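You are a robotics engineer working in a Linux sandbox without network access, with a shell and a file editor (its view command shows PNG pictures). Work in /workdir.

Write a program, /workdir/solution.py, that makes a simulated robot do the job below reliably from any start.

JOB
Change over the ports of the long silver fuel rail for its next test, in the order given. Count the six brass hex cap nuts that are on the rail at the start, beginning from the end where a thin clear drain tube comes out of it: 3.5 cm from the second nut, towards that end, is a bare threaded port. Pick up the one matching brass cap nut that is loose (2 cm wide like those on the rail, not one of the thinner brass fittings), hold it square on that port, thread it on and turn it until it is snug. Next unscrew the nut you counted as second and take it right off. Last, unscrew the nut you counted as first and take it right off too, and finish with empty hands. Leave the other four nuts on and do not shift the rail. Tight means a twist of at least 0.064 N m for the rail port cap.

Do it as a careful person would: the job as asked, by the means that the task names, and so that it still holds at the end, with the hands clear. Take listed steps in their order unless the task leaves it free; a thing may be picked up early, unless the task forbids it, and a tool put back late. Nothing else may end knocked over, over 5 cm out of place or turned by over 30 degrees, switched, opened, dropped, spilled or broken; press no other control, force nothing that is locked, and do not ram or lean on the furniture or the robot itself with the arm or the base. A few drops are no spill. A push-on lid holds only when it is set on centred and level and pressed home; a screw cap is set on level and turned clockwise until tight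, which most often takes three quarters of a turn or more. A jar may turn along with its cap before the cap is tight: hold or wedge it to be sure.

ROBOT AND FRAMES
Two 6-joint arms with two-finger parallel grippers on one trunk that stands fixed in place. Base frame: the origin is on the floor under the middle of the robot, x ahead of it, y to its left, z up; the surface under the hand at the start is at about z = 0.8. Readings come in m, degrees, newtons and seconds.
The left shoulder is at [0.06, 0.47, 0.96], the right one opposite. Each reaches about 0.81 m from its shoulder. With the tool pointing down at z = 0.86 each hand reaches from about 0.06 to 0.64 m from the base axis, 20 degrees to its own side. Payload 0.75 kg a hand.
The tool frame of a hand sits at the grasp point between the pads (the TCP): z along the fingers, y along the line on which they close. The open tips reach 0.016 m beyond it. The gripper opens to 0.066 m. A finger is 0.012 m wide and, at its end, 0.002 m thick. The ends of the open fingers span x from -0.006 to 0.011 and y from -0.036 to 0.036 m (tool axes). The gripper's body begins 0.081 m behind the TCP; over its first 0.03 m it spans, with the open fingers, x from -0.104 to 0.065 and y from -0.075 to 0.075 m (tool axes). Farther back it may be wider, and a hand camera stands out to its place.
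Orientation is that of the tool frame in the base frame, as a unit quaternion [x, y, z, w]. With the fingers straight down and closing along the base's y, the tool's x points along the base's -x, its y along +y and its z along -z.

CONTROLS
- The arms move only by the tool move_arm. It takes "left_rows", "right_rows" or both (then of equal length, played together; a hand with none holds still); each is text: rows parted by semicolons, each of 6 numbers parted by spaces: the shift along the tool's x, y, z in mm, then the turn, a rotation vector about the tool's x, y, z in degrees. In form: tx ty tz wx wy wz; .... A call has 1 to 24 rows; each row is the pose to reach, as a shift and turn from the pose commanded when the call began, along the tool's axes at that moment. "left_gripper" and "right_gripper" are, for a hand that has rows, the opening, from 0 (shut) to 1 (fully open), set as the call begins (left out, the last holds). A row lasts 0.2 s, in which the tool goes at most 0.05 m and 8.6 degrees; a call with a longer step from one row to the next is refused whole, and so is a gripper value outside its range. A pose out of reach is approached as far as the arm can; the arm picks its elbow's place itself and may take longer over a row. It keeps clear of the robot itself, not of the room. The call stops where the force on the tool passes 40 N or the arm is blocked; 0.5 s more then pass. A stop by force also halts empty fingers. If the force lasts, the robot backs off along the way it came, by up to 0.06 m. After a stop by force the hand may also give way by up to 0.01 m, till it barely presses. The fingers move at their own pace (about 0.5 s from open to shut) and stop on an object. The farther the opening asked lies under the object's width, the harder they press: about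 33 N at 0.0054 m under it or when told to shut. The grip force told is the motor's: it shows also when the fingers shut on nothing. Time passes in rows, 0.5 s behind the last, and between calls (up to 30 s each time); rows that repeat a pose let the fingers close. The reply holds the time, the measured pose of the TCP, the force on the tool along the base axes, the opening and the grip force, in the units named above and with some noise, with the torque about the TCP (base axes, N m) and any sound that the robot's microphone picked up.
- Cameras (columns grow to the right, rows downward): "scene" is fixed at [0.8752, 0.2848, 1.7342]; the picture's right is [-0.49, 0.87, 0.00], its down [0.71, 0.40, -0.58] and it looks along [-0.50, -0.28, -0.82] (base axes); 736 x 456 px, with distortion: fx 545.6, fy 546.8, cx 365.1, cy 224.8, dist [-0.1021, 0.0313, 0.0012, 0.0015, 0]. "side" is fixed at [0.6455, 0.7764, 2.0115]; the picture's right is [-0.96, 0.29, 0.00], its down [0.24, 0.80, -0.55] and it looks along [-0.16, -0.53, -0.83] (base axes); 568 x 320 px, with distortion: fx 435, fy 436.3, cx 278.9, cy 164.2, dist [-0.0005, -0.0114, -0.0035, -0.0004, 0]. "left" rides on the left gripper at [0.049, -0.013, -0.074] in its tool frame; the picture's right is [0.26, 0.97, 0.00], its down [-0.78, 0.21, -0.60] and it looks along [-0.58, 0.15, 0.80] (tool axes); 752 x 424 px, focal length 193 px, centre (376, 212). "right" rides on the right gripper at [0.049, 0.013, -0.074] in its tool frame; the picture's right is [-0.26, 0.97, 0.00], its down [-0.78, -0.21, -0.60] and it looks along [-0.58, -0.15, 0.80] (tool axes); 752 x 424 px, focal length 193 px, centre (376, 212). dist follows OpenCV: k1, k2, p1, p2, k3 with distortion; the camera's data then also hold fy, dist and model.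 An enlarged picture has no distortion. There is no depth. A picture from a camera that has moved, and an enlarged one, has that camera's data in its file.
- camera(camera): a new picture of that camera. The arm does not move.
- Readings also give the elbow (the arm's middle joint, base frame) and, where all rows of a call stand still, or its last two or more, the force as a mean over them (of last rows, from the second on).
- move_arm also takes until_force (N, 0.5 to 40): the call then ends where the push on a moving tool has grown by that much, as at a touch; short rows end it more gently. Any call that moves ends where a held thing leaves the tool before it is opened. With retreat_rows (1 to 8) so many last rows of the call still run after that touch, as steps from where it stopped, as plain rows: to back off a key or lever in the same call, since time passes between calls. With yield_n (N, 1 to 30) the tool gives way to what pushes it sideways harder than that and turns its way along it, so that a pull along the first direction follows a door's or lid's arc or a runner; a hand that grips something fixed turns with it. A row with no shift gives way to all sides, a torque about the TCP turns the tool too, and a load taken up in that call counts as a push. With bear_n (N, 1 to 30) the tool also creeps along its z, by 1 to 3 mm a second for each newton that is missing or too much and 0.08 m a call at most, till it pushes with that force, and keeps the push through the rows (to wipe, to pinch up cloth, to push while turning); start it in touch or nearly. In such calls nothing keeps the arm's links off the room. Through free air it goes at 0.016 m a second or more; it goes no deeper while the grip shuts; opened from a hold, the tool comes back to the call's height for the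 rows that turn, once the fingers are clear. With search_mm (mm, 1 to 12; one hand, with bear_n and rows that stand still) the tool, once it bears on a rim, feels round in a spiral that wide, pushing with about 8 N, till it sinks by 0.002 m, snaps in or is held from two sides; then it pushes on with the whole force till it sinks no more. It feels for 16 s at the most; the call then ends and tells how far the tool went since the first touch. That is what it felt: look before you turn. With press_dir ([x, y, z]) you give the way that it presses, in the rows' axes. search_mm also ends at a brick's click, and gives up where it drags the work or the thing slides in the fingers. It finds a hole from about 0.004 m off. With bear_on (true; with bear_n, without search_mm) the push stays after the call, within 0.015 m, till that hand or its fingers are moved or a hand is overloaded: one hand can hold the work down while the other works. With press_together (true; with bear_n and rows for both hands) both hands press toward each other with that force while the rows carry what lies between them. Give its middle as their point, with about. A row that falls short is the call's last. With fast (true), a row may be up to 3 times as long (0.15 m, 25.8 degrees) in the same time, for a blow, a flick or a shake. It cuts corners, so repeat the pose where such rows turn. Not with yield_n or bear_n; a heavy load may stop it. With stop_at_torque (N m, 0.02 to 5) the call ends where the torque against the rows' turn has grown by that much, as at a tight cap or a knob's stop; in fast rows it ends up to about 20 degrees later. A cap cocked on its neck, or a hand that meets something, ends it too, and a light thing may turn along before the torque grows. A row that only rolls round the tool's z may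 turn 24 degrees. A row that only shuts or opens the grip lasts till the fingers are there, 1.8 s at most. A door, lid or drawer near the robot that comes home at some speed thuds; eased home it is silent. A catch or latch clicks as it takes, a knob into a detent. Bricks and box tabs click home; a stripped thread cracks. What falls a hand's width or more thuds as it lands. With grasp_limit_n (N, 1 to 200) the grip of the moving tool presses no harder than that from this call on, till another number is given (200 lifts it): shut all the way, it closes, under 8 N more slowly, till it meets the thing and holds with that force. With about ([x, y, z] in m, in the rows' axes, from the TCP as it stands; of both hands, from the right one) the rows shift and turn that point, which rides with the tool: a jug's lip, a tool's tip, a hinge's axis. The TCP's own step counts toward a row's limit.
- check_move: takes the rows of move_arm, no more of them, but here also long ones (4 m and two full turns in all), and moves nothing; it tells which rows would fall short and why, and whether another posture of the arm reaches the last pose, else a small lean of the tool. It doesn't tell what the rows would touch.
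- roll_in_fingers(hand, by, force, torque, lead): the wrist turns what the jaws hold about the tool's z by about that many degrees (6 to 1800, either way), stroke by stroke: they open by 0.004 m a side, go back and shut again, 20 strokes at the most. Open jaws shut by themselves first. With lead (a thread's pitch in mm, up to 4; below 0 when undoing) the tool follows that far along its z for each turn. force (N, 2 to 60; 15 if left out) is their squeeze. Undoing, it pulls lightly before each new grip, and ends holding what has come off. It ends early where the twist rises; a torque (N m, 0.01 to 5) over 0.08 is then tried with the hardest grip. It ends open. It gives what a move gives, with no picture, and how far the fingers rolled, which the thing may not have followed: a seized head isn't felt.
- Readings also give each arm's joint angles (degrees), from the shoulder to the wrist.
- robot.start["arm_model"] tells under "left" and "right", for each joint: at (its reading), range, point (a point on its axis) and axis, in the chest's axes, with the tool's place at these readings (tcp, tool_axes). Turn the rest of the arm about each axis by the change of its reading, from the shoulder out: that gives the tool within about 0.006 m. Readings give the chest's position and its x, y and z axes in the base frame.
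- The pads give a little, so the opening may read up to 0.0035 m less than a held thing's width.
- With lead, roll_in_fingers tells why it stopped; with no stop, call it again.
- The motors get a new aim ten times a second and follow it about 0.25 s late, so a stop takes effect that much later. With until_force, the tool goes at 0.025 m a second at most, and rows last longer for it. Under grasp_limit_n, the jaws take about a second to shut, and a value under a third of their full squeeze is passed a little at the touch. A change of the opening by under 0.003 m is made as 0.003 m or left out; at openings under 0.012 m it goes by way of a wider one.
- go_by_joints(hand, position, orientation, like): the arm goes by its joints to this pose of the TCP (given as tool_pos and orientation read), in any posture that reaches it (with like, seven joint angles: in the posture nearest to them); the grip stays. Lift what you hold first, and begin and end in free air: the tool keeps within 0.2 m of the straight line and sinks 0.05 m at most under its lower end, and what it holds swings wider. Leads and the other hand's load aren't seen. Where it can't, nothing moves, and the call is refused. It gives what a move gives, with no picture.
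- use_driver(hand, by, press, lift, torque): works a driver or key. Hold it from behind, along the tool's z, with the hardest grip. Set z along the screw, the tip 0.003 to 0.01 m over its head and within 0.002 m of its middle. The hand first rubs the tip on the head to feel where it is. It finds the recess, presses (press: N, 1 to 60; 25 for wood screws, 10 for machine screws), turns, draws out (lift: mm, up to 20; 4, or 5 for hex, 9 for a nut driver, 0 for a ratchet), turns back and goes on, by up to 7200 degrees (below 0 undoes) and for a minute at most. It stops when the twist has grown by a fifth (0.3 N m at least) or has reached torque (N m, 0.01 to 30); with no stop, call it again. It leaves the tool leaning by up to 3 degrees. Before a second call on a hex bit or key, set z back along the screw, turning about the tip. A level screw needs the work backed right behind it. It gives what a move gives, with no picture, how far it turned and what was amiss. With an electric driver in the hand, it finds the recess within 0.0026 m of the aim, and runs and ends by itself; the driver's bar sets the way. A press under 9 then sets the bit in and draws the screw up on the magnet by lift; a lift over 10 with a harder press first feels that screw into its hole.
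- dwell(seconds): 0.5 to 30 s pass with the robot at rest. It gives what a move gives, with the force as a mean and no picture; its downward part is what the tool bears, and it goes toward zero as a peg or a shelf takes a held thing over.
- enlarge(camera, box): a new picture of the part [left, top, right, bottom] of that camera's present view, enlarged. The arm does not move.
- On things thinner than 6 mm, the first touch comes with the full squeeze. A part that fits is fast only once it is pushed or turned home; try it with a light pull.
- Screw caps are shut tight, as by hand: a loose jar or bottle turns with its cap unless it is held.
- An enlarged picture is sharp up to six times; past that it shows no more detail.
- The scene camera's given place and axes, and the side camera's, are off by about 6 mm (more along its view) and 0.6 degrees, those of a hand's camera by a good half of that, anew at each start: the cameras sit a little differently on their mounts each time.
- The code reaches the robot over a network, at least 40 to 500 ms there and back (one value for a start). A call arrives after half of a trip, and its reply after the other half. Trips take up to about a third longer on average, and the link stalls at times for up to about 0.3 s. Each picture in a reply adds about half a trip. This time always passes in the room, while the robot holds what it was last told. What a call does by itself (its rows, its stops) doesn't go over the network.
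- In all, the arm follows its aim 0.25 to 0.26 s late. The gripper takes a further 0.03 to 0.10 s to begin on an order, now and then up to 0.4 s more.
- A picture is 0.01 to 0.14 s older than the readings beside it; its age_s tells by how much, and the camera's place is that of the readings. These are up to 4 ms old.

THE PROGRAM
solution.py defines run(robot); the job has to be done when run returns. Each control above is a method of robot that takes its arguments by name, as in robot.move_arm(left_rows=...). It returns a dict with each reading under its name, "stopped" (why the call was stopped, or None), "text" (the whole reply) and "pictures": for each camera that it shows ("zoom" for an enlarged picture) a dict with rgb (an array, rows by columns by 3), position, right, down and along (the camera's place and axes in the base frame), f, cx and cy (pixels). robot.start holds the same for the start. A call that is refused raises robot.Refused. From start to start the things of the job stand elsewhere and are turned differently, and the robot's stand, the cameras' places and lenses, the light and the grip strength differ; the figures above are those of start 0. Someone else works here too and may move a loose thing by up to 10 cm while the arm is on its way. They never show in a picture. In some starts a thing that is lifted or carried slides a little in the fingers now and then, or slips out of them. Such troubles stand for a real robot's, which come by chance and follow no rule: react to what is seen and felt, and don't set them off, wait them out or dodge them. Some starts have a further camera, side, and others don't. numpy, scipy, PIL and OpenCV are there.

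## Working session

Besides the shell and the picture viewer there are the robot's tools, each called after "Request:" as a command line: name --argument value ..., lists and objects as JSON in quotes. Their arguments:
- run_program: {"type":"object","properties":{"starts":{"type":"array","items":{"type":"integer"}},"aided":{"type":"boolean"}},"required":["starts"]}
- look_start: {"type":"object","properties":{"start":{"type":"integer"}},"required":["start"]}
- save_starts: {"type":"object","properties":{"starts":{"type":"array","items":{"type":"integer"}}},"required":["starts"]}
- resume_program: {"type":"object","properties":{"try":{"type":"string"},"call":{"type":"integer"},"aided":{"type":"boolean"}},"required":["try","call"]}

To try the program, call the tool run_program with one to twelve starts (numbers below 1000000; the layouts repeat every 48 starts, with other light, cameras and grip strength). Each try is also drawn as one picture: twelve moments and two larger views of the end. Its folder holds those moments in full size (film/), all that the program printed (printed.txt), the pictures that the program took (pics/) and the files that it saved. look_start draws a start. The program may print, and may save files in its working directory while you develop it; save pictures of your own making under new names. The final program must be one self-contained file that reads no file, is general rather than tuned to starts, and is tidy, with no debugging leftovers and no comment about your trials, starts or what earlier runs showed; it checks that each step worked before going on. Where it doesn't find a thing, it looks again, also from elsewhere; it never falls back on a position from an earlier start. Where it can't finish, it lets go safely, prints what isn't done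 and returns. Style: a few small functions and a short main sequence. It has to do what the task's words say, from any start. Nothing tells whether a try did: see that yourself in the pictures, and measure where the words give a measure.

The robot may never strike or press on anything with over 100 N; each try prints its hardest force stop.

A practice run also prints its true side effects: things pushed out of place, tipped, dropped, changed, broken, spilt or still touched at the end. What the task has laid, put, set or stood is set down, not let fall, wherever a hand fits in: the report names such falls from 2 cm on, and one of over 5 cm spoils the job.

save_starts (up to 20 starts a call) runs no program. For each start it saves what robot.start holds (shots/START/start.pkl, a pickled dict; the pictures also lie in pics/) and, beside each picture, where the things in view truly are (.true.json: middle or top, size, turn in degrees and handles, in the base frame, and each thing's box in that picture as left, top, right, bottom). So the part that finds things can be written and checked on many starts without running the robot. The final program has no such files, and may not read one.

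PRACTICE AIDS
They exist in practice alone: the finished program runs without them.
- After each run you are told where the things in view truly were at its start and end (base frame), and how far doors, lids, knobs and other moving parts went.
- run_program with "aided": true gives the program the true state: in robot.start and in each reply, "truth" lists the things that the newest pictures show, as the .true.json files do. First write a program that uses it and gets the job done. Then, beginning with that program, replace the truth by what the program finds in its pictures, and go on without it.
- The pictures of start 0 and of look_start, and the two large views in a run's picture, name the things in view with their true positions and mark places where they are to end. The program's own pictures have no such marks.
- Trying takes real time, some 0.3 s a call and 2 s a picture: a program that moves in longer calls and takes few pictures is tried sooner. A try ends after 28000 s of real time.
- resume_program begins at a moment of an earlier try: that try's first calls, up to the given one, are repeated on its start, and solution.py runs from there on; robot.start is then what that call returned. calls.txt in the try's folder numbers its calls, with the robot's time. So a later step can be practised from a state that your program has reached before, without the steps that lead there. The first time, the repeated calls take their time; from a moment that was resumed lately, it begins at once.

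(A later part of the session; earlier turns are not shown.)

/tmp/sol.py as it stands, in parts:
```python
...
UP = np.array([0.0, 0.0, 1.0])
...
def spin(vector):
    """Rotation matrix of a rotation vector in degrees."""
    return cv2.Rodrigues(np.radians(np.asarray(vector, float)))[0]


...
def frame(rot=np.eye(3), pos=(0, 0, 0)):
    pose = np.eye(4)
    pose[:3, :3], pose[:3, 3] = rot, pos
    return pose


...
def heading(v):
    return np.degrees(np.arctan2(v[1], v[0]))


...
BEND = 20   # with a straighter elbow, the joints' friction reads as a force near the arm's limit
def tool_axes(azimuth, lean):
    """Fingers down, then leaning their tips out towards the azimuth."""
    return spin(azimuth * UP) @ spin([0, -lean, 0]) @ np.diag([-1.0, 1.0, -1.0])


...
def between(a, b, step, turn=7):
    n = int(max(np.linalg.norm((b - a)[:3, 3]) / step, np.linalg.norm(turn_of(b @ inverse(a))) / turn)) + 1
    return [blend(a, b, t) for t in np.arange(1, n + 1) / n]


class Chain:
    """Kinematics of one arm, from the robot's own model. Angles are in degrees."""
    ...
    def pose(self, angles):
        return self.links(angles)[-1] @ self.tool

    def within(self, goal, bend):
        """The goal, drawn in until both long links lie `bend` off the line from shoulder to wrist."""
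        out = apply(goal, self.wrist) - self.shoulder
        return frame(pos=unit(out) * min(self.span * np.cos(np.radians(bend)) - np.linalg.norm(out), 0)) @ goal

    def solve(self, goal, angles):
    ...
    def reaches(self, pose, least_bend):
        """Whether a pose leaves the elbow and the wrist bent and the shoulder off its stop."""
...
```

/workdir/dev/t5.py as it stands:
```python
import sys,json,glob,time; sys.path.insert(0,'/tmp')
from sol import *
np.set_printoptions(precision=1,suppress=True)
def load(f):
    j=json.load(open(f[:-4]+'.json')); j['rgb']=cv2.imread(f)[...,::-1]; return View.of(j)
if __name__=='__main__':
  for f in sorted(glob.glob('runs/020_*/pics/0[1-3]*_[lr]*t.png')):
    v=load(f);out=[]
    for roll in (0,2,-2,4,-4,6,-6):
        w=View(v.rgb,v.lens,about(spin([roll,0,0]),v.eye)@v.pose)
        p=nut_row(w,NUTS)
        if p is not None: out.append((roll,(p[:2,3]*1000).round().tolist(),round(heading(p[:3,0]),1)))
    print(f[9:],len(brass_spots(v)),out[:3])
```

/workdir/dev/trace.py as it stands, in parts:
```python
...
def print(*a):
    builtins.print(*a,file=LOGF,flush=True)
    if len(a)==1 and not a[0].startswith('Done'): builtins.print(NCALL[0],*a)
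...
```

```bash
cd /workdir && cat src/[a-f]_*.py > /tmp/sol.py && cat > dev/t7.py <<'EOF'
from t5 import *
import pickle
s=pickle.load(open('shots/10/start.pkl','rb'))
c=Chain(s,'left');print(c.rest,c.range.tolist(),c.span)
g=c.within(frame(tool_axes(-47.4,45),[.19,-.048,1.0]),BEND)
a=c.solve(g,np.array([heading(g[:3,3]-c.shoulder),30,60,0,60,0]));print(a,(c.pose(a)-g)[:3,3]*1000)
# continuation from home
a=c.solve(frame(tool_axes(0,0),c.shoulder+[.29,0,.09]),np.array([0,30,60,0,60,0.]));print(a)
for p in between(c.pose(a),g,0.03): a=c.solve(p,a)
print(a,(c.pose(a)-g)[:3,3]*1000)
rng=np.random.default_rng(0);bad=0;N=0
for i in range(600):
    h=rng.uniform(-80,20);r=rng.uniform(.3,.72);lean=rng.choice([0,10,20,30,40,45,50,55]);az=h+rng.uniform(-65,65)
    g0=frame(tool_axes(az,lean),c.shoulder*[1,1,0]+spin(h*UP)[:,0]*r+[0,0,rng.choice([.83,.89])])
    if not c.reaches(g0,BEND): continue
    g=c.within(g0@frame(pos=[-.025,0,(1-g0[2,3])/g0[2,2]]),BEND);N+=1
    a=c.solve(g,np.array([heading(g[:3,3]-c.shoulder),30,60,0,60,0]))
    if abs(c.pose(a)-g).max()>1e-3 or abs(a[3])>110 or abs(a[0]-h)>40: bad+=1;print(round(h),round(r,2),lean,round(az-h),a,round(abs(c.pose(a)-g).max(),3))
print(bad,N)
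EOF
python3 dev/t7.py
```

```text
[ 61.2  23.8  51.6   0.1 105.4  61.1] [[-175.0, 175.0], [-104.0, 70.0], [15.222602825886796, 178.0], [-175.0, 175.0], [-105.0, 126.0], [-175.0, 175.0]] 0.6059063697767348
[ -94.7 -104.   100.7  150.7  117.7   14.2] [ -4.6  55.6 143.5]
[  0.  -13.  106.1   0.   87.   -0. ]
[ 85.3  14.2  94.3 -41.3  41.1  62.3] [-0.  0. -0.]
6 0.31 50 -42 [ -63.   -23.5  135.3   49.5   83.  -112.7] 0.0
-77 0.35 0 19 [75.9  4.1 96.5  0.  79.4 17.8] 0.0
-18 0.46 30 63 [ 36.1  12.   88.7 -30.5  75.8  86.8] 0.0
-66 0.6 50 -25 [ 49.2   6.8 103.3  51.4  40.9 -73.6] 0.0
8 0.32 45 -45 [ -68.1  -18.9  129.2   42.9   86.3 -115.4] 0.0
-50 0.58 55 57 [ 91.8  30.2  70.3 -54.   91.3 103.8] 0.0
-43 0.34 40 56 [ 79.3 -11.2 120.1 -41.3  76.5 103.3] 0.0
-39 0.61 45 56 [ 60.6  33.9  59.3 -44.7  79.4  83.9] 0.0
-69 0.61 55 61 [ -81.1 -104.    57.4  117.1  113.2   54.4] 0.031
-32 0.4 55 55 [ 80.5   0.5 114.  -52.9  86.3 117.5] 0.0
-53 0.53 45 56 [ 87.3  17.1  86.5 -45.8  80.4  99.6] 0.0
13 0.33 30 -56 [-38.2 -13.7 119.2  31.2  72.5 -90.8] 0.0
-54 0.4 10 -36 [ 51.5   4.5  95.8   6.5  72.  -39.9] 0.0
-25 0.55 0 -46 [ 26.6  36.1  51.2  -0.   92.7 -44.3] 0.0
-72 0.57 40 26 [ -89.9 -104.   106.7  142.6  126.    10.2] 0.235
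-42 0.48 20 62 [ 54.3  16.5  80.1 -19.6  78.5  77.4] 0.0
-2 0.43 55 47 [ 62.8  -0.2 114.9 -51.3  89.1 119.9] 0.0
-48 0.38 20 41 [ 58.4  -6.5 109.7 -17.   64.8  56.2] 0.0
-9 0.37 45 53 [ 58.9  -6.5 117.2 -43.6  84.6 114.1] 0.0
-79 0.62 45 12 [-175.   -78.3  154.7   36.6   74.  -175. ] 1.265
-48 0.38 20 -40 [ 38.2  -6.4 109.6  16.7  64.5 -55.1] 0.0
-30 0.61 20 -15 [ 27.   32.2  55.1   6.2  73.7 -18.3] 0.0
-74 0.6 20 -14 [ 70.8  30.1  58.7   5.9  72.1 -17.4] 0.0
12 0.35 40 -56 [ -56.    -8.7  117.5   39.6   82.1 -109.9] 0.0
7 0.57 55 -44 [ -50.6   10.4  101.    57.5   76.  -106.5] 0.0
-44 0.48 30 -50 [ 27.9   9.1  92.7  29.5  68.  -75. ] 0.0
-39 0.3 30 46 [ 66.1 -23.6 127.7 -30.7  69.   81.9] 0.0
-30 0.62 40 -3 [28.1 12.7 91.   5.  36.6 -7.6] 0.0
-23 0.65 50 41 [ 44.6  25.4  75.7 -50.3  61.7  80.4] 0.0
-7 0.42 55 47 [ 69.6  -1.3 116.2 -50.5  90.3 121.2] 0.0
-44 0.44 40 -39 [ 19.5  -6.5 115.1  42.1  58.8 -81.9] 0.0
-29 0.31 45 50 [ 90.5 -16.1 126.8 -41.1  89.6 119.5] 0.0
-79 0.6 30 19 [ -95.5 -104.    73.4  166.2  118.8   14.9] 0.033
2 0.55 55 -32 [ -46.3   -6.5  122.1   61.5   64.6 -104.7] 0.0
-73 0.31 10 -40 [ 65.3 -23.9 125.8  11.6  62.8 175. ] 1.833
-57 0.61 30 29 [ 64.8  28.6  63.2 -19.6  64.9  42. ] 0.0
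-76 0.38 30 -44 [ 54.9 -15.2 121.3  32.7  58.8 175. ] 1.535
-63 0.55 50 28 [ 84.9  -0.5 112.6 -55.1  46.   82.6] 0.0
-27 0.4 20 -43 [ 17.3  -2.7 105.5  17.3  65.8 -58.3] 0.0
-22 0.53 0 34 [20.8 35.3 51.2  0.  93.5 32.4] 0.0
-69 0.56 10 15 [70.1 34.3 51.2 -2.7 84.9 15.9] 0.0
-34 0.42 30 25 [ 49.9 -14.5 119.9 -24.2  53.8  52.4] 0.0
-54 0.37 30 45 [ 74.8 -12.3 117.9 -30.2  64.4  76.2] 0.0
-25 0.38 30 36 [ 48.3 -17.1 122.3 -29.1  61.5  70. ] 0.0
-25 0.56 40 -15 [ 17.1   3.8 102.9  24.4  38.3 -38.1] 0.0
-79 0.5 10 61 [82.9 26.  64.5 -9.1 85.4 65.8] 0.0
-36 0.62 40 -41 [ 20.4  27.8  67.6  36.4  65.  -66.9] 0.0
-50 0.54 10 -63 [ 46.5  34.3  51.2   9.2  90.6 -66.8] 0.0
3 0.41 50 -39 [ -58.9  -14.4  127.6   51.    78.9 -111. ] 0.0
-37 0.52 0 36 [35.2 34.9 51.2  0.  93.9 34.8] 0.0
-49 0.4 10 -31 [ 47.    3.4  97.2   5.7  71.1 -34.4] 0.0
-68 0.33 55 -43 [   5.3  -17.5  133.    52.    87.5 -119.7] 0.0
-58 0.45 30 -28 [ 42.5  -8.1 113.5  25.2  54.8 -55.4] 0.0
-79 0.6 55 20 [-175.   -66.9  146.    45.    70.7 -175. ] 1.406
-79 0.38 55 -16 [ -10.9  -48.5  151.7   52.2   95.1 -110.1] 0.0
-68 0.48 40 -16 [ 57.1  -9.9 118.7  28.2  37.9 -44.3] 0.0
-9 0.4 45 32 [ 55.7 -23.8 133.2 -48.1  68.6  96.5] 0.0
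-77 0.38 55 30 [-175.   -32.6  136.4  -37.6   91.5 -175. ] 0.613
-27 0.5 20 33 [ 35.6  10.7  88.5 -14.3  66.3  45.6] 0.0
-68 0.4 20 -6 [ 66.6  -6.  109.2   3.3  57.1  -9.4] 0.0
-72 0.3 0 -13 [ 73.4  -4.6 106.9  -0.   77.7 -12. ] 0.0
-67 0.45 30 -33 [ 49.5  -5.2 110.5  27.2  57.9 -62.1] 0.0
-51 0.48 20 -5 [49.4  7.2 93.1  2.6 59.8 -7.4] 0.0
15 0.31 40 -61 [ -64.    -9.6  118.4   37.    88.  -117.4] 0.0
-13 0.39 30 38 [ 30.8 -10.1 115.7 -28.5  59.8  67.1] 0.0
-47 0.4 0 -3 [47.  14.  83.1  0.  83.  -3. ] 0.0
-65 0.34 0 47 [ 62.1   0.2 101.4   0.   78.5  43.9] 0.0
9 0.51 55 -36 [ -58.5   -5.6  121.1   59.1   71.9 -109. ] 0.0
-35 0.66 50 -29 [ 17.4  19.   85.8  48.8  47.7 -71.8] 0.0
-63 0.62 45 -48 [ 42.2  28.7  68.1  44.3  69.8 -79.2] 0.0
-28 0.47 0 -5 [28.6 27.4 62.5 -0.  90.2 -4.4] 0.0
-53 0.54 50 -39 [ 25.7   5.7 104.8  54.8  59.  -91.7] 0.0
5 0.41 50 35 [ 51.4 -18.7 131.4 -51.8  76.8 108.7] 0.0
-33 0.44 30 45 [ 49.6   0.2 104.2 -29.3  63.5  71.9] 0.0
-48 0.37 10 54 [ 51.7  -0.9 102.4  -8.8  73.4  60.5] 0.0
-45 0.31 30 -34 [ 21.8 -28.2 131.1  28.1  62.5 -66.7] 0.0
-53 0.46 10 -19 [ 51.6  14.4  82.3   3.6  74.  -21.3] 0.0
-37 0.43 30 -18 [ 28.5 -10.4 115.9  17.   48.3 -34.4] 0.0
-72 0.58 45 -17 [ 60.9   3.  106.   34.9  34.5 -50. ] 0.0
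-59 0.47 50 64 [-175.   -79.4  158.1   -8.1   66.3 -175. ] 1.345
-22 0.48 10 42 [25.9 18.3 76.6 -7.2 78.2 46.5] 0.0
-57 0.31 0 35 [ 54.9  -3.5 105.7   0.   77.8  33. ] 0.0
-78 0.54 0 35 [77.  35.7 51.2  0.  93.1 33.2] 0.0
-30 0.65 40 22 [ 42.9  15.4  86.9 -29.5  46.8  48.5] 0.0
-59 0.56 50 -41 [ 23.1   6.9 103.2  53.9  67.2 -97.7] 0.0
-22 0.52 55 51 [ 58.6  11.7  99.1 -57.5  75.8 105.6] 0.0
-35 0.42 55 46 [ 81.5  -5.  120.5 -56.9  77.5 112.5] 0.0
-62 0.5 0 35 [60.5 34.2 51.2  0.  94.6 33.5] 0.0
-41 0.42 55 19 [ 78.1 -33.2 144.5 -61.4  50.2  89.5] 0.0
-45 0.49 55 -61 [   6.6   18.4   89.2   54.    87.2 -109.7] 0.0
-71 0.4 45 44 [-175.   -68.7  146.6   24.4   77.4 -175. ] 1.069
-64 0.42 50 27 [ -82.2 -104.   137.8  103.2  126.   -20.9] 0.353
-12 0.47 55 22 [ 66.3 -29.1 141.8 -60.2  66.7 102.3] 0.0
-43 0.32 0 3 [ 42.7  -1.7 103.6   0.   78.1   2.7] 0.0
-68 0.57 55 42 [-175.   -53.   135.    19.3   83.6 -175. ] 1.031
-51 0.63 40 -55 [ 27.9  37.5  51.2  39.3  83.6 -80.3] 0.0
-24 0.31 10 46 [ 28.2 -11.9 114.3  -8.1  71.3  52.7] 0.0
-72 0.46 0 -16 [ 73.   26.   64.7  -0.   89.3 -14.8] 0.0
-75 0.41 45 -60 [ 30.9   3.6 105.2  43.7  85.4 175. ] 1.011
-25 0.38 45 54 [ 73.9  -4.9 115.5 -43.7  84.5 113.7] 0.0
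-65 0.34 30 22 [ 79.3 -25.8 129.4 -21.4  53.3  45.2] 0.0
-28 0.54 0 15 [27.1 35.9 51.2  0.  92.9 14. ] 0.0
-49 0.54 30 -8 [ 46.6   8.3  93.8   6.9  48.6 -13.6] 0.0
-76 0.38 50 -22 [ 12.8 -40.3 145.7  51.7  76.2 -98.8] 0.0
-56 0.65 55 45 [ 92.5  22.9  82.2 -57.1  74.8  97.9] 0.0
-78 0.4 30 -19 [ -98.   -93.7  103.3   66.8  126.  -124.5] 0.813
-6 0.41 40 45 [ 42.9  -9.  117.8 -42.3  71.   96.8] 0.0
-33 0.44 0 42 [31.1 20.5 73.4  0.  86.1 40.1] 0.0
-35 0.7 55 33 [ 64.7  16.9  91.5 -59.6  58.1  91. ] 0.0
-51 0.62 30 -48 [ 36.9  35.3  51.9  26.8  79.3 -64.6] 0.0
-54 0.67 30 -2 [53.3 27.1 65.7  1.7 57.3 -3.5] 0.0
-69 0.54 55 -47 [  22.6   10.3  101.1   56.    80.4 -109.6] 0.0
-65 0.32 0 -13 [ 66.3  -1.3 103.1  -0.   78.2 -12.4] 0.0
-63 0.51 45 43 [ -82.5 -104.   111.   110.   126.    12.5] 0.292
-33 0.53 45 33 [ 62.3  -2.3 112.5 -48.6  56.5  85.5] 0.0
-68 0.64 40 25 [ 82.4  15.1  87.4 -32.4  49.3  54.5] 0.0
19 0.59 55 -63 [-49.8  38.5  55.8  54.8  90.9 -96. ] 0.0
-20 0.34 55 60 [ 74.4  -1.4 116.3 -48.2  93.9 124.2] 0.0
-77 0.36 20 24 [ -90.1 -104.   114.1  113.   126.   -29.9] 0.536
-64 0.53 20 -54 [ 55.3  25.4  66.4  18.   79.2 -64.6] 0.0
-18 0.69 50 6 [ 23.9   3.4 107.8 -24.9  21.2  30.8] 0.0
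6 0.37 50 -48 [ -65.7   -8.2  121.4   46.9   87.7 -118.8] 0.0
-49 0.46 0 -24 [ 50.5  24.9  66.6  -0.   88.6 -22.6] 0.0
-74 0.4 10 49 [77.7  5.  95.1 -8.2 73.9 54.3] 0.0
-47 0.45 40 -44 [ 22.   -2.6 110.7  42.4  62.6 -85.8] 0.0
-71 0.43 20 -30 [ 64.4   0.8 101.3  13.3  62.3 -41.4] 0.0
-9 0.59 55 44 [ 50.7  13.4  96.7 -57.8  74.5 103.9] 0.0
-48 0.56 40 -56 [ 27.3  24.9  72.3  40.1  75.5 -84. ] 0.0
-45 0.54 10 37 [47.3 33.2 52.5 -6.2 86.5 38.8] 0.0
-32 0.38 20 -59 [ 16.3  -2.1 104.8  20.2  73.  -80.4] 0.0
-38 0.45 20 63 [ 51.7  10.7  88.5 -19.9  76.7  80. ] 0.0
-72 0.31 40 -47 [  19.6  -21.3  129.2   39.6   82.7 -109.3] 0.0
-1 0.36 55 -63 [ -61.3   11.3   99.7   43.5  103.5 -128.3] 0.0
-7 0.41 50 37 [ 63.2 -17.  130.  -51.6  77.4 109.4] 0.0
-69 0.55 10 5 [69.7 34.1 51.2 -0.9 84.8  4.9] 0.0
-13 0.6 50 55 [ 47.3  28.6  70.4 -50.3  84.2  97. ] 0.0
-47 0.55 50 65 [ 84.8  31.1  66.4 -48.7  94.3 103.4] 0.0
-4 0.45 55 41 [ 47.   -7.  122.7 -59.5  70.8 108.4] 0.0
-66 0.33 40 -25 [ 21.2 -39.6 141.1  40.5  68.1 -81.8] 0.0
-80 0.52 50 50 [-175.   -35.   126.1   -1.3   91.2 -175. ] 0.728
-47 0.58 40 -26 [ 34.   11.1  93.1  32.9  47.5 -55.1] 0.0
-75 0.39 45 -45 [  26.7  -11.1  122.    46.2   77.8 -107.5] 0.0
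-68 0.46 50 -64 [  22.9   17.5   88.1   46.5   93.9 -114.2] 0.0
-57 0.37 50 23 [-175.   -60.2  139.2   -4.2   88.6 -175. ] 0.985
-79 0.36 55 -22 [ 21.4 -40.6 148.4  58.2  71.  -98.8] 0.0
-24 0.32 0 -61 [ 27.8  -3.2 105.4  -0.   77.9 -57.7] 0.0
-59 0.49 10 -49 [ 56.6  22.4  70.2   7.9  81.2 -52.2] 0.0
-34 0.63 45 -17 [ 24.5  12.2  93.6  31.9  36.8 -46. ] 0.0
-76 0.61 50 60 [-175.   -68.9  150.6   27.3   63.8 -175. ] 1.249
-69 0.5 30 55 [ 84.   16.2  82.6 -29.6  72.9  77.7] 0.0
-21 0.59 45 12 [ 28.7   4.2 104.5 -27.4  31.   38. ] 0.0
-72 0.6 55 51 [-175.   -69.2  151.    23.    61.5 -175. ] 1.344
-21 0.37 50 29 [ 65.8 -29.8 139.7 -54.2  64.8  95.6] 0.0
13 0.44 45 -61 [ -54.1    8.7   98.5   43.8   86.2 -110.7] 0.0
17 0.33 50 -35 [ -71.9  -28.8  139.1   51.7   77.3 -106. ] 0.0
-37 0.52 50 -45 [  7.    8.2 101.5  54.   65.9 -96.1] 0.0
-48 0.32 20 -10 [ 44.7 -21.3 123.8   5.3  58.1 -15.5] 0.0
-78 0.59 45 -53 [ 55.   21.9  79.7  48.3  68.6 175. ] 1.272
-44 0.48 20 40 [ 53.2   9.4  90.3 -16.2  67.9  53.7] 0.0
-61 0.46 55 54 [ -77.2 -104.   111.7   94.4  125.1   16.8] 0.365
1 0.34 55 38 [ 62.2 -23.1 137.6 -53.7  84.7 116.3] 0.0
-25 0.56 40 11 [ 30.7   3.3 103.6 -18.2  35.7  27.6] 0.0
-75 0.58 45 -58 [ 43.7  24.7  75.   46.8  80.5 175. ] 1.179
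-78 0.54 10 -56 [ 73.4  17.8  79.1  12.7  70.2 175. ] 1.679
-48 0.46 0 19 [47.1 25.5 65.5  0.  89.  18. ] 0.0
-40 0.69 50 22 [ 52.6  20.4  83.7 -43.3  40.4  60.2] 0.0
-40 0.44 50 36 [ 91.2 -15.  128.1 -53.1  72.9 106.1] 0.0
-65 0.42 10 -59 [ 58.7   3.   98.   12.2  69.2 175. ] 1.695
4 0.37 55 60 [ 47.2   1.3 113.  -50.1  91.5 121.4] 0.0
-68 0.46 30 20 [ 76.5  -3.9 109.  -18.1  49.4  36.9] 0.0
-46 0.4 0 -64 [ 49.5  11.7  86.4  -0.   81.9 -60.9] 0.0
18 0.36 55 30 [ 65.  -25.7 139.5 -48.9  93.6 122.6] 0.0
-52 0.5 10 -31 [ 49.6  22.6  69.9   5.6  79.2 -34.1] 0.0
4 0.5 55 -44 [ -40.8    3.6  110.1   59.8   69.1 -105. ] 0.0
-65 0.4 50 34 [-175.   -70.   147.7   17.2   72.9 -175. ] 1.216
-69 0.31 0 -33 [ 71.2  -3.3 105.5  -0.   77.8 -30.4] 0.0
-39 0.54 30 -52 [ 25.6  21.7  74.3  28.4  72.8 -71.5] 0.0
6 0.6 55 -51 [ -46.8   23.4   81.3   55.6   82.7 -103. ] 0.0
-63 0.47 10 -35 [ 59.7  16.4  79.4   6.3  76.5 -39.4] 0.0
-17 0.35 10 54 [ 22.9  -4.7 106.8  -9.   73.   61.7] 0.0
-68 0.39 40 37 [ -82.8 -104.   127.   100.9  126.   -14.8] 0.315
-60 0.49 30 29 [ 73.7  -0.3 104.7 -24.4  55.2  53.2] 0.0
-62 0.67 50 35 [ 80.3  25.6  75.5 -48.5  55.3  73.9] 0.0
-78 0.45 55 -25 [  16.4  -27.9  141.1   58.3   73.8 -107.3] 0.0
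-27 0.36 40 36 [ 58.  -21.7 129.5 -42.2  61.9  84.4] 0.0
-62 0.44 50 -49 [  24.8   -1.   113.2   53.    73.1 -105.2] 0.0
-43 0.57 55 45 [ 85.9  12.5  98.  -57.2  76.8 105.9] 0.0
-51 0.55 10 -51 [ 47.2  34.3  51.2   8.1  88.7 -54. ] 0.0
-63 0.65 45 -3 [ 60.8   2.7 106.3   8.3  26.3 -11.1] 0.0
-77 0.36 45 23 [-175.   -64.1  140.4   24.7   84.4 -175. ] 1.017
-80 0.62 40 58 [-175.   -77.2  155.7   24.4   65.9 -175. ] 1.15
-40 0.51 50 -23 [  6.8 -18.9 131.6  56.   50.1 -87.4] 0.0
-74 0.62 50 24 [-175.   -70.   148.2   38.7   73.5 -175. ] 1.222
-74 0.53 0 -9 [74.2 35.8 51.2 -0.  93.  -8.9] 0.0
-80 0.61 20 -31 [ 71.1  12.2  89.9  22.3  48.8 175. ] 1.828
15 0.31 30 -63 [-42.4 -13.9 119.4  30.9  76.6 -97.9] 0.0
-42 0.43 30 37 [ 61.8  -7.6 113.  -28.7  60.4  68.1] 0.0
-23 0.33 0 -51 [ 26.   -0.8 102.6  -0.   78.3 -47.5] 0.0
-75 0.44 20 -42 [ 61.8  -6.5 110.9  22.1  57.6 175. ] 1.709
15 0.39 55 -43 [ -84.6   -8.   123.8   49.2   91.9 -123.7] 0.0
16 0.64 45 -26 [-29.3  18.2  84.8  38.7  46.6 -59.5] 0.0
-50 0.49 0 -41 [ 51.6  32.6  53.7  -0.   93.7 -39.1] 0.0
-60 0.46 30 57 [ 82.5   7.9  94.4 -30.7  74.2  87.1] 0.0
-37 0.36 20 6 [ 38.7 -15.  118.3  -3.4  57.    9.8] 0.0
-64 0.47 10 0 [64.2 13.6 83.4  0.1 73.  -0.4] 0.0
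-49 0.5 55 -61 [   1.2   22.8   82.3   51.1   96.2 -113.4] 0.0
-60 0.54 55 -22 [ 20.9 -18.8 134.1  64.   52.9 -97.2] 0.0
-54 0.34 10 -32 [ 50.2  -8.5 110.9   6.2  69.6 -37.7] 0.0
-58 0.6 50 64 [ 92.3  40.   51.2 -49.6  95.3  96. ] 0.0
-25 0.42 10 -58 [ 20.6   9.   89.9   9.1  76.8 -65.1] 0.0
-26 0.35 10 22 [ 28.3  -5.4 107.6  -4.4  68.8  25.7] 0.0
-69 0.56 40 -19 [ 59.6   5.9 100.2  28.   41.1 -44.6] 0.0
-58 0.6 40 -45 [ 35.5  21.2  78.2  39.6  68.2 -78.3] 0.0
-64 0.5 50 27 [ -90.  -104.   128.5  123.2  126.    -4.8] 0.369
-23 0.48 20 2 [24.1  3.  98.7 -1.2 58.5  3.5] 0.0
17 0.54 30 -23 [-27.4   5.5  97.5  20.3  53.2 -42.6] 0.0
18 0.33 50 -29 [-72.7 -36.2 143.6  52.3  74.1 -99.7] 0.0
-72 0.56 10 -17 [ 71.3  34.7  51.2   3.1  84.6 -18.4] 0.0
-45 0.41 40 -56 [   7.6   -0.7  108.4   40.8   78.9 -104.6] 0.0
-29 0.44 45 29 [ 66.7 -20.1 130.3 -48.8  59.2  88.3] 0.0
-70 0.61 30 33 [ 79.3  29.9  61.1 -21.4  67.4  46.8] 0.0
-53 0.52 0 -25 [ 53.7  35.3  51.2  -0.   93.5 -23.9] 0.0
-76 0.5 20 -21 [ 72.3  12.   86.7   9.4  63.5 -28.1] 0.0
-60 0.48 0 0 [60.1 29.8 58.4  0.  91.8 -0.4] 0.0
-44 0.67 40 -15 [ 37.6  25.8  71.   18.9  46.9 -30.1] 0.0
-71 0.44 0 32 [68.9 21.6 71.7  0.  86.7 30.2] 0.0
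-16 0.51 50 61 [ 56.7  21.1  82.7 -48.7  89.5 107.6] 0.0
-79 0.52 0 -31 [ 76.7   7.   96.1   8.3  62.6 175. ] 1.919
-77 0.46 30 -48 [ 59.4  -1.  106.4  33.   59.  175. ] 1.533
-79 0.5 30 -8 [-106.5 -104.   112.9  175.   126.    -4.4] 0.419
-41 0.56 20 3 [41.4 20.  74.9 -1.3 65.2  3.7] 0.0
-58 0.58 30 65 [ 75.6  35.7  51.2 -29.7  88.8  81.7] 0.0
-69 0.54 40 -27 [ 49.2  -2.5 110.6  38.2  48.8 -66.4] 0.0
-22 0.48 50 26 [ 47.9 -12.2 125.4 -56.2  47.2  85.6] 0.0
11 0.31 50 62 [ 52.   -0.4 112.5 -39.3  99.7 129.9] 0.0
-69 0.47 45 42 [ -82.5 -104.   116.2  113.7  126.     6.3] 0.293
-77 0.32 40 -52 [ 26.2 -16.6 125.1  39.1  83.3 175. ] 1.022
-75 0.47 10 52 [78.2 19.8 74.3 -8.3 80.3 56.3] 0.0
-63 0.48 0 -13 [ 63.3  31.9  55.   -0.   93.1 -12.2] 0.0
-49 0.37 30 40 [ 67.9 -13.1 118.6 -29.2  61.4  70.3] 0.0
-51 0.5 40 -8 [ 46.   -7.1 115.8  14.8  32.9 -22.2] 0.0
-43 0.53 40 19 [ 53.4   0.2 107.5 -29.3  40.   46.5] 0.0
-77 0.69 50 27 [-175.   -68.2  147.8   42.8   72.1 -175. ] 1.27
-24 0.39 0 34 [22.3 10.5 88.1  0.  81.5 31.9] 0.0
-19 0.43 0 -25 [ 20.7  19.7  74.7  -0.   85.7 -23.6] 0.0
-60 0.53 10 -18 [ 58.8  27.5  62.1   3.4  81.1 -20.1] 0.0
-41 0.47 20 -22 [ 35.1   4.1  97.2  10.8  61.5 -32.5] 0.0
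-57 0.55 50 32 [ 81.1   2.4 109.1 -55.1  50.1  85.4] 0.0
-43 0.59 45 -59 [ 13.2  30.5  65.2  45.2  84.9 -92.9] 0.0
-66 0.66 50 -40 [ 37.   20.8  83.1  52.   65.  -87.4] 0.0
-43 0.52 20 -44 [ 33.6  19.   76.4  16.6  73.  -56.4] 0.0
9 0.38 40 -58 [ -40.8   -3.9  112.2   41.5   75.8 -101.8] 0.0
-31 0.49 10 -18 [ 29.1  19.4  74.8   3.4  76.4 -20.2] 0.0
-35 0.63 30 15 [ 41.   22.2  73.5 -12.4  56.6  25.2] 0.0
-34 0.58 10 -60 [ 30.8  35.6  51.2   8.9  88.7 -63. ] 0.0
-25 0.61 50 48 [ 57.8  21.8  81.4 -51.6  74.7  94.6] 0.0
-41 0.35 10 -4 [ 40.2  -8.1 110.5   0.8  67.7  -4.7] 0.0
-66 0.41 40 27 [ -89.8 -104.   129.   112.   126.   -18.9] 0.362
-72 0.58 40 44 [ -84.7 -104.    85.5  133.5  125.    30.8] 0.136
-78 0.48 50 -53 [ 43.9   7.1 103.   53.   73.7 175. ] 1.044
-51 0.48 10 50 [54.8 18.8 75.7 -8.1 79.6 54.5] 0.0
261 410
```

```bash
cd /workdir; ls; ls dev src; cat src/c_hand.py; cat dev/t7.py; cat dev/build.sh
```

```text
dev
pics
runs
shots
solution.py
src
start0
dev:
boxes.py
build.sh
crops.py
dbg.py
e1.py
e10.py
e2.py
e20.py
e21.py
e22.py
e3.py
e4.py
e5.py
e6.py
e7.py
e8.py
e9.py
ed.py
fing.py
fing2.py
kin.py
lib0.py
lint.py
m.png
m2.png
mont.py
ov.py
rect.py
shape.py
shape2.py
src_018
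src_020
summ.py
t1.py
t2.py
t3.py
t4.py
t5.py
t6.py
t7.py
trace.py
tri.py
truth.py

src:
a_geom.py
b_fit.py
c_hand.py
d_rail.py
e_find.py
f_job.py
# ---------------------------------------------------------------- one arm

FULL_OPEN = 66 * MM
OPEN = 25 * MM
PAD = np.array([2, 0, 13]) * MM
TRAVEL = 1.0
BEND = 20   # with a straighter elbow, the joints' friction reads as a force near the arm's limit


def tool_axes(azimuth, lean):
    """Fingers down, then leaning their tips out towards the azimuth."""
    return spin(azimuth * UP) @ spin([0, -lean, 0]) @ np.diag([-1.0, 1.0, -1.0])


def azimuth_of(tool):
    return heading(tool[:3, 1]) - 90


def blend(a, b, t):
    return frame(spin(turn_of(b @ inverse(a)) * t) @ a[:3, :3], a[:3, 3] + (b - a)[:3, 3] * t)


def between(a, b, step, turn=7):
    n = int(max(np.linalg.norm((b - a)[:3, 3]) / step, np.linalg.norm(turn_of(b @ inverse(a))) / turn)) + 1
    return [blend(a, b, t) for t in np.arange(1, n + 1) / n]


class Chain:
    """Kinematics of one arm, from the robot's own model. Angles are in degrees."""

    def __init__(self, start, side):
        model = start["arm_model"][side]
        chest = frame(np.transpose(start["chest axes"]), start["chest position"])
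        used = np.linalg.norm(model["axis"], axis=1) > 0.5
        self.rest, self.range = np.array(model["at"])[used], np.array(model["range"])[used]
        self.points = apply(chest, model["point"])[used]
        self.axes = unit(np.array(model["axis"])[used] @ chest[:3, :3].T)
        tool = chest @ frame(np.transpose(model["tool_axes"]), model["tcp"])
        self.tool = frame(spin(turn_of(tool)), tool[:3, 3])
        self.shoulder, elbow, wrist = self.points[[1, 2, 4]]
        self.span = np.linalg.norm(elbow - self.shoulder) + np.linalg.norm(wrist - elbow)
        self.wrist = apply(inverse(self.tool), wrist)
        self.range[2, 0] = self.rest[2] - angle_between(elbow - self.shoulder, wrist - elbow) + 4

    def links(self, angles):
        moved = [frame()]
        for axis, point, angle in zip(self.axes, self.points, angles - self.rest):
            moved.append(moved[-1] @ about(spin(axis * angle), point))
        return moved

    def pose(self, angles):
        return self.links(angles)[-1] @ self.tool

    def within(self, goal, bend):
        """The goal, drawn in until both long links lie `bend` off the line from shoulder to wrist."""
        out = apply(goal, self.wrist) - self.shoulder
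        return frame(pos=unit(out) * min(self.span * np.cos(np.radians(bend)) - np.linalg.norm(out), 0)) @ goal

    def solve(self, goal, angles):
        goal = self.within(goal, 4)
        for _ in range(25):
            links = self.links(angles)
            pose = links[-1] @ self.tool
            error = np.r_[(goal - pose)[:3, 3], np.radians(turn_of(goal @ inverse(pose)))]
            if np.linalg.norm(error) < 2e-5:
                break
            axes = np.array([link[:3, :3] @ axis for link, axis in zip(links, self.axes)])
            levers = [pose[:3, 3] - apply(link, point) for link, point in zip(links, self.points)]
            slope = np.c_[np.cross(axes, levers), axes]
            step = np.degrees(np.linalg.solve(slope @ slope.T + 1e-5 * np.eye(6), slope @ error))
            angles = np.clip(angles + step / max(1, np.abs(step).max() / 20), *self.range.T)
        return angles

    def reaches(self, pose, least_bend):
        """Whether a pose leaves the elbow and the wrist bent and the shoulder off its stop."""
        out = apply(pose, self.wrist) - self.shoulder
        bend = np.degrees(np.arccos(min(np.linalg.norm(out) / self.span, 1)))
        slope = angle_between(out, UP)
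        down, aside, _ = pose[:3, 2] @ spin(heading(out) * UP) @ spin([0, slope + bend, 0])
        return (np.hypot(*out[:2]) > 0.2 and bend > least_bend and slope - bend < 76
                and (down > 0.2 or abs(aside) > 0.35))

    def friction(self, pose):
        """How far each joint's aim must lead the joint to move it: one way, and the other way."""
        wrist, tip = np.linalg.norm((apply(pose, [self.wrist, [0, 0, 0]]) - self.shoulder)[:, :2], axis=1)
        return ([-0.16, -0.2 - 3.7 * wrist - tip, -0.9, -0.15, -0.1, -0.15], [0.16, -0.4, -0.3, 0.15, 0.15, 0.15])


class Hand:
    """One arm with its gripper and camera. What it sees is told in the frame of its own readings."""

    def __init__(self, robot, side):
        self.robot, self.side, self.tilt = robot, side, np.eye(3)
        self.held = None   # the pose, in the tool's frame, of a loose nut in the fingers
        self.chain = Chain(robot.start, side)
        self.note(robot.start)
        self.camera = View.of(robot.start["pictures"][side])
        self.mount = inverse(self.pose) @ self.camera.pose
        self.home = frame(tool_axes(0, 0), self.chain.shoulder + [0.29, 0, 0.09])
        self.jump(self.home)
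        self.calibrate()

    def note(self, reply):
        self.reply, self.width = reply, reply[self.side + "_width"]
        self.pose = frame(self.tilt @ Rotation.from_quat(reply[self.side + "_orientation"]).as_matrix(),
                          reply[self.side + "_tool_pos"])

    def as_read(self, pose):
        return frame(self.tilt.T @ pose[:3, :3], pose[:3, 3])

    def level(self, resting):
        """Correct the tool's tilt by a thing at rest, if it stands upright; returns that thing's pose."""
        righting = about(swing(resting[:3, 2] if stands(resting) else UP, UP), self.pose[:3, 3])
        self.tilt, self.pose = righting[:3, :3] @ self.tilt, righting @ self.pose
        return righting @ resting

    def take_stock(self, aim):
        """Start the reckoning of the joints afresh from the readings and the pose last commanded."""
        self.angles = self.chain.solve(self.as_read(self.pose), np.delete(self.reply[self.side + "_joint angles"], 2))
        self.lead = np.clip(self.chain.solve(aim, self.angles) - self.angles, *self.chain.friction(aim))
        self.aim, self.slack = aim, np.zeros(3)

    def jump(self, goal):
        """Go by the joints through free air, as near to the goal as is easily reached."""
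        goal = self.chain.within(self.as_read(goal), BEND)
        like = self.chain.solve(goal, np.array([heading(goal[:3, 3] - self.chain.shoulder), 30, 60, 0, 60, 0]))
        try:
            self.note(self.robot.go_by_joints(hand=self.side, position=goal[:3, 3].tolist(),
                                              orientation=Rotation.from_matrix(goal[:3, :3]).as_quat().tolist(),
                                              like=np.insert(like, 2, 0).tolist()))
            self.aim = goal
        except self.robot.Refused:
            aims = [self.aim]
            for angles in np.linspace(self.angles + self.lead, like, 9)[1:]:
                aims += between(aims[-1], self.chain.pose(angles), 30 * MM)
            self.command(aims[1:])
        self.take_stock(self.aim)

    def command(self, aims, width=None, **options):
        if width is not None:
            options[self.side + "_gripper"] = min(width / FULL_OPEN, 1.0)
        for first in range(0, len(aims), 24):
            batch = aims[first:first + 24]
            rows = [np.r_[row[:3, 3] / MM, turn_of(row)] for row in inverse(self.aim) @ np.array(batch)]
            options[self.side + "_rows"] = ";".join(" ".join(f"{v:.3f}" for v in row) for row in rows)
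            self.note(self.robot.move_arm(**options))
            self.aim = batch[-1]
            if self.reply["stopped"]:
                self.take_stock(self.as_read(self.pose))
                self.aim = self.chain.pose(self.angles + self.lead)
                return

    def follow(self, path, **options):
        """Take the tool along a path from where it is, each joint's aim leading it by its friction."""
        meant, aims = self.chain.pose(self.angles), [self.aim]
        for pose in path:
            pose = frame((meant @ inverse(self.pose) @ pose)[:3, :3], (meant - self.pose + pose)[:3, 3])
            step = self.chain.solve(pose, self.angles) - self.angles
            self.angles = self.angles + step
            self.lead = np.clip(self.lead + 15 * step, *self.chain.friction(pose))
            aims += between(aims[-1], self.chain.pose(self.angles + self.lead), 49 * MM, 8.5)
        self.command(aims[1:], **options)

    def go(self, goal, step=15 * MM, **options):
        if np.linalg.norm(turn_of(goal @ inverse(self.pose))) < 1.2:
            goal = frame(self.pose[:3, :3], goal[:3, 3])
        self.follow(between(self.pose, goal, step), **options)

    def shift(self, by, step=8 * MM):
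        self.go(frame(pos=by) @ self.pose, step)

    def strain(self):
        """How far the tool is held back from where it is meant to be."""
        return (self.chain.pose(self.angles) - self.pose)[:3, 3] - self.slack

    def tare(self):
        """Take it that nothing holds the tool back now."""
        self.slack = self.slack + self.strain()

    def relax(self):
        self.shift(-self.strain())

    def travel(self, goal):
        """Rise to the height for travel, and go over the goal."""
        if self.pose[2, 3] < TRAVEL - 20 * MM:
            self.go(self.chain.within(raised(self.pose, TRAVEL - self.pose[2, 3]), BEND), 25 * MM)
        self.jump(raised(goal, max(TRAVEL - goal[2, 3], 0)))

    def grip(self, width, force=200):
        self.command([self.aim], width, grasp_limit_n=force)

    def let_go(self):
        """Open the fingers and draw them up off the nut."""
        self.grip(OPEN)
        self.held = None
        self.shift(35 * MM * UP)

    def standing(self, place, azimuth):
        """The tool's pose that stands the held nut on a place, as upright as the gripper's body allows."""
        tool = inverse(self.held)
        excess = max(angle_between(-tool[:3, 2], UP) - 57, 0)
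        return frame(spin((azimuth - azimuth_of(tool)) * UP) @ spin(excess * tool[:3, 1]), place) @ tool

    def holds(self):
        return 13 * MM < self.width < 22 * MM

    def look(self, point, half):
        """An enlarged view of `half` m around a point."""
        wide = View(self.camera.rgb, self.camera.lens, self.pose @ self.mount)
        view = enlarged(self.robot, self.side, wide, point, half)
        return View(view.rgb, view.lens, wide.pose)

    def see(self, guess, reach, shape=Nut, screens=(), give=5, view=None):
        """The pose of a nut, or another shape, within reach of a guess."""
        view = view or self.look(apply(guess, shape.middle), reach + 18 * MM)
        score, pose = fit(view, shape, guess, reach, [(Fingers(self.width), self.pose), *screens], give)
        if score < 0.45:
            raise Unfinished(f"the {self.side} hand lost sight of the {shape.__name__.lower()}")
        return pose

    def see_held(self, view=None):
        """Look at the nut in the fingers, and note how it sits there now."""
        if not self.holds():
            self.held = None
            raise Unfinished("the nut slipped out of the fingers")
        view = view or self.look(apply(self.pose @ self.held, Nut.middle), 28 * MM)
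        for tilt in (0, 12, -12, 24, -24):
            with suppress(Unfinished):
                nut = self.see(self.pose @ about(spin([0, tilt, 0]), PAD) @ self.held, 8 * MM, view=view)
                self.held = inverse(self.pose) @ nut
                return nut
        raise Unfinished("the nut is not to be seen in the fingers")

    def calibrate(self):
        """Find where the camera sits from the look of the open fingers."""
        self.grip(FULL_OPEN)
        fingers = Fingers(self.width)
        view = self.look(apply(self.pose, fingers.middle), 42 * MM)
        score, pose = fit(view, fingers, self.pose, 10 * MM, give=0.3, size=50 * MM)
        self.mount = inverse(pose) @ view.pose


def enlarged(robot, camera, wide, point, half):
    size = np.array(wide.rgb.shape[1::-1])
    depth = apply(inverse(wide.pose), point)[2]
    extent = size / 2 * np.clip(2 * half * wide.lens[0, 0] / depth / size[1], 1 / 6, 0.95)
    at = np.clip(wide.pixels(point), extent, size - extent)
    reply = robot.enlarge(camera=camera, box=[int(v) for v in np.r_[at - extent, at + extent]])
    return View.of(reply["pictures"]["zoom"])


from t5 import *
import pickle
s=pickle.load(open('shots/10/start.pkl','rb'))
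c=Chain(s,'left');print(c.rest,c.range.tolist(),c.span)
g=c.within(frame(tool_axes(-47.4,45),[.19,-.048,1.0]),BEND)
a=c.solve(g,np.array([heading(g[:3,3]-c.shoulder),30,60,0,60,0]));print(a,(c.pose(a)-g)[:3,3]*1000)
# continuation from home
a=c.solve(frame(tool_axes(0,0),c.shoulder+[.29,0,.09]),np.array([0,30,60,0,60,0.]));print(a)
for p in between(c.pose(a),g,0.03): a=c.solve(p,a)
print(a,(c.pose(a)-g)[:3,3]*1000)
rng=np.random.default_rng(0);bad=0;N=0
for i in range(600):
    h=rng.uniform(-80,20);r=rng.uniform(.3,.72);lean=rng.choice([0,10,20,30,40,45,50,55]);az=h+rng.uniform(-65,65)
    g0=frame(tool_axes(az,lean),c.shoulder*[1,1,0]+spin(h*UP)[:,0]*r+[0,0,rng.choice([.83,.89])])
    if not c.reaches(g0,BEND): continue
    g=c.within(g0@frame(pos=[-.025,0,(1-g0[2,3])/g0[2,2]]),BEND);N+=1
    a=c.solve(g,np.array([heading(g[:3,3]-c.shoulder),30,60,0,60,0]))
    if abs(c.pose(a)-g).max()>1e-3 or abs(a[3])>110 or abs(a[0]-h)>40: bad+=1;print(round(h),round(r,2),lean,round(az-h),a,round(abs(c.pose(a)-g).max(),3))
print(bad,N)
cd /workdir; cat src/[a-f]_*.py $1 dev/trace.py > solution.py;  python3 dev/lint.py solution.py; date
```

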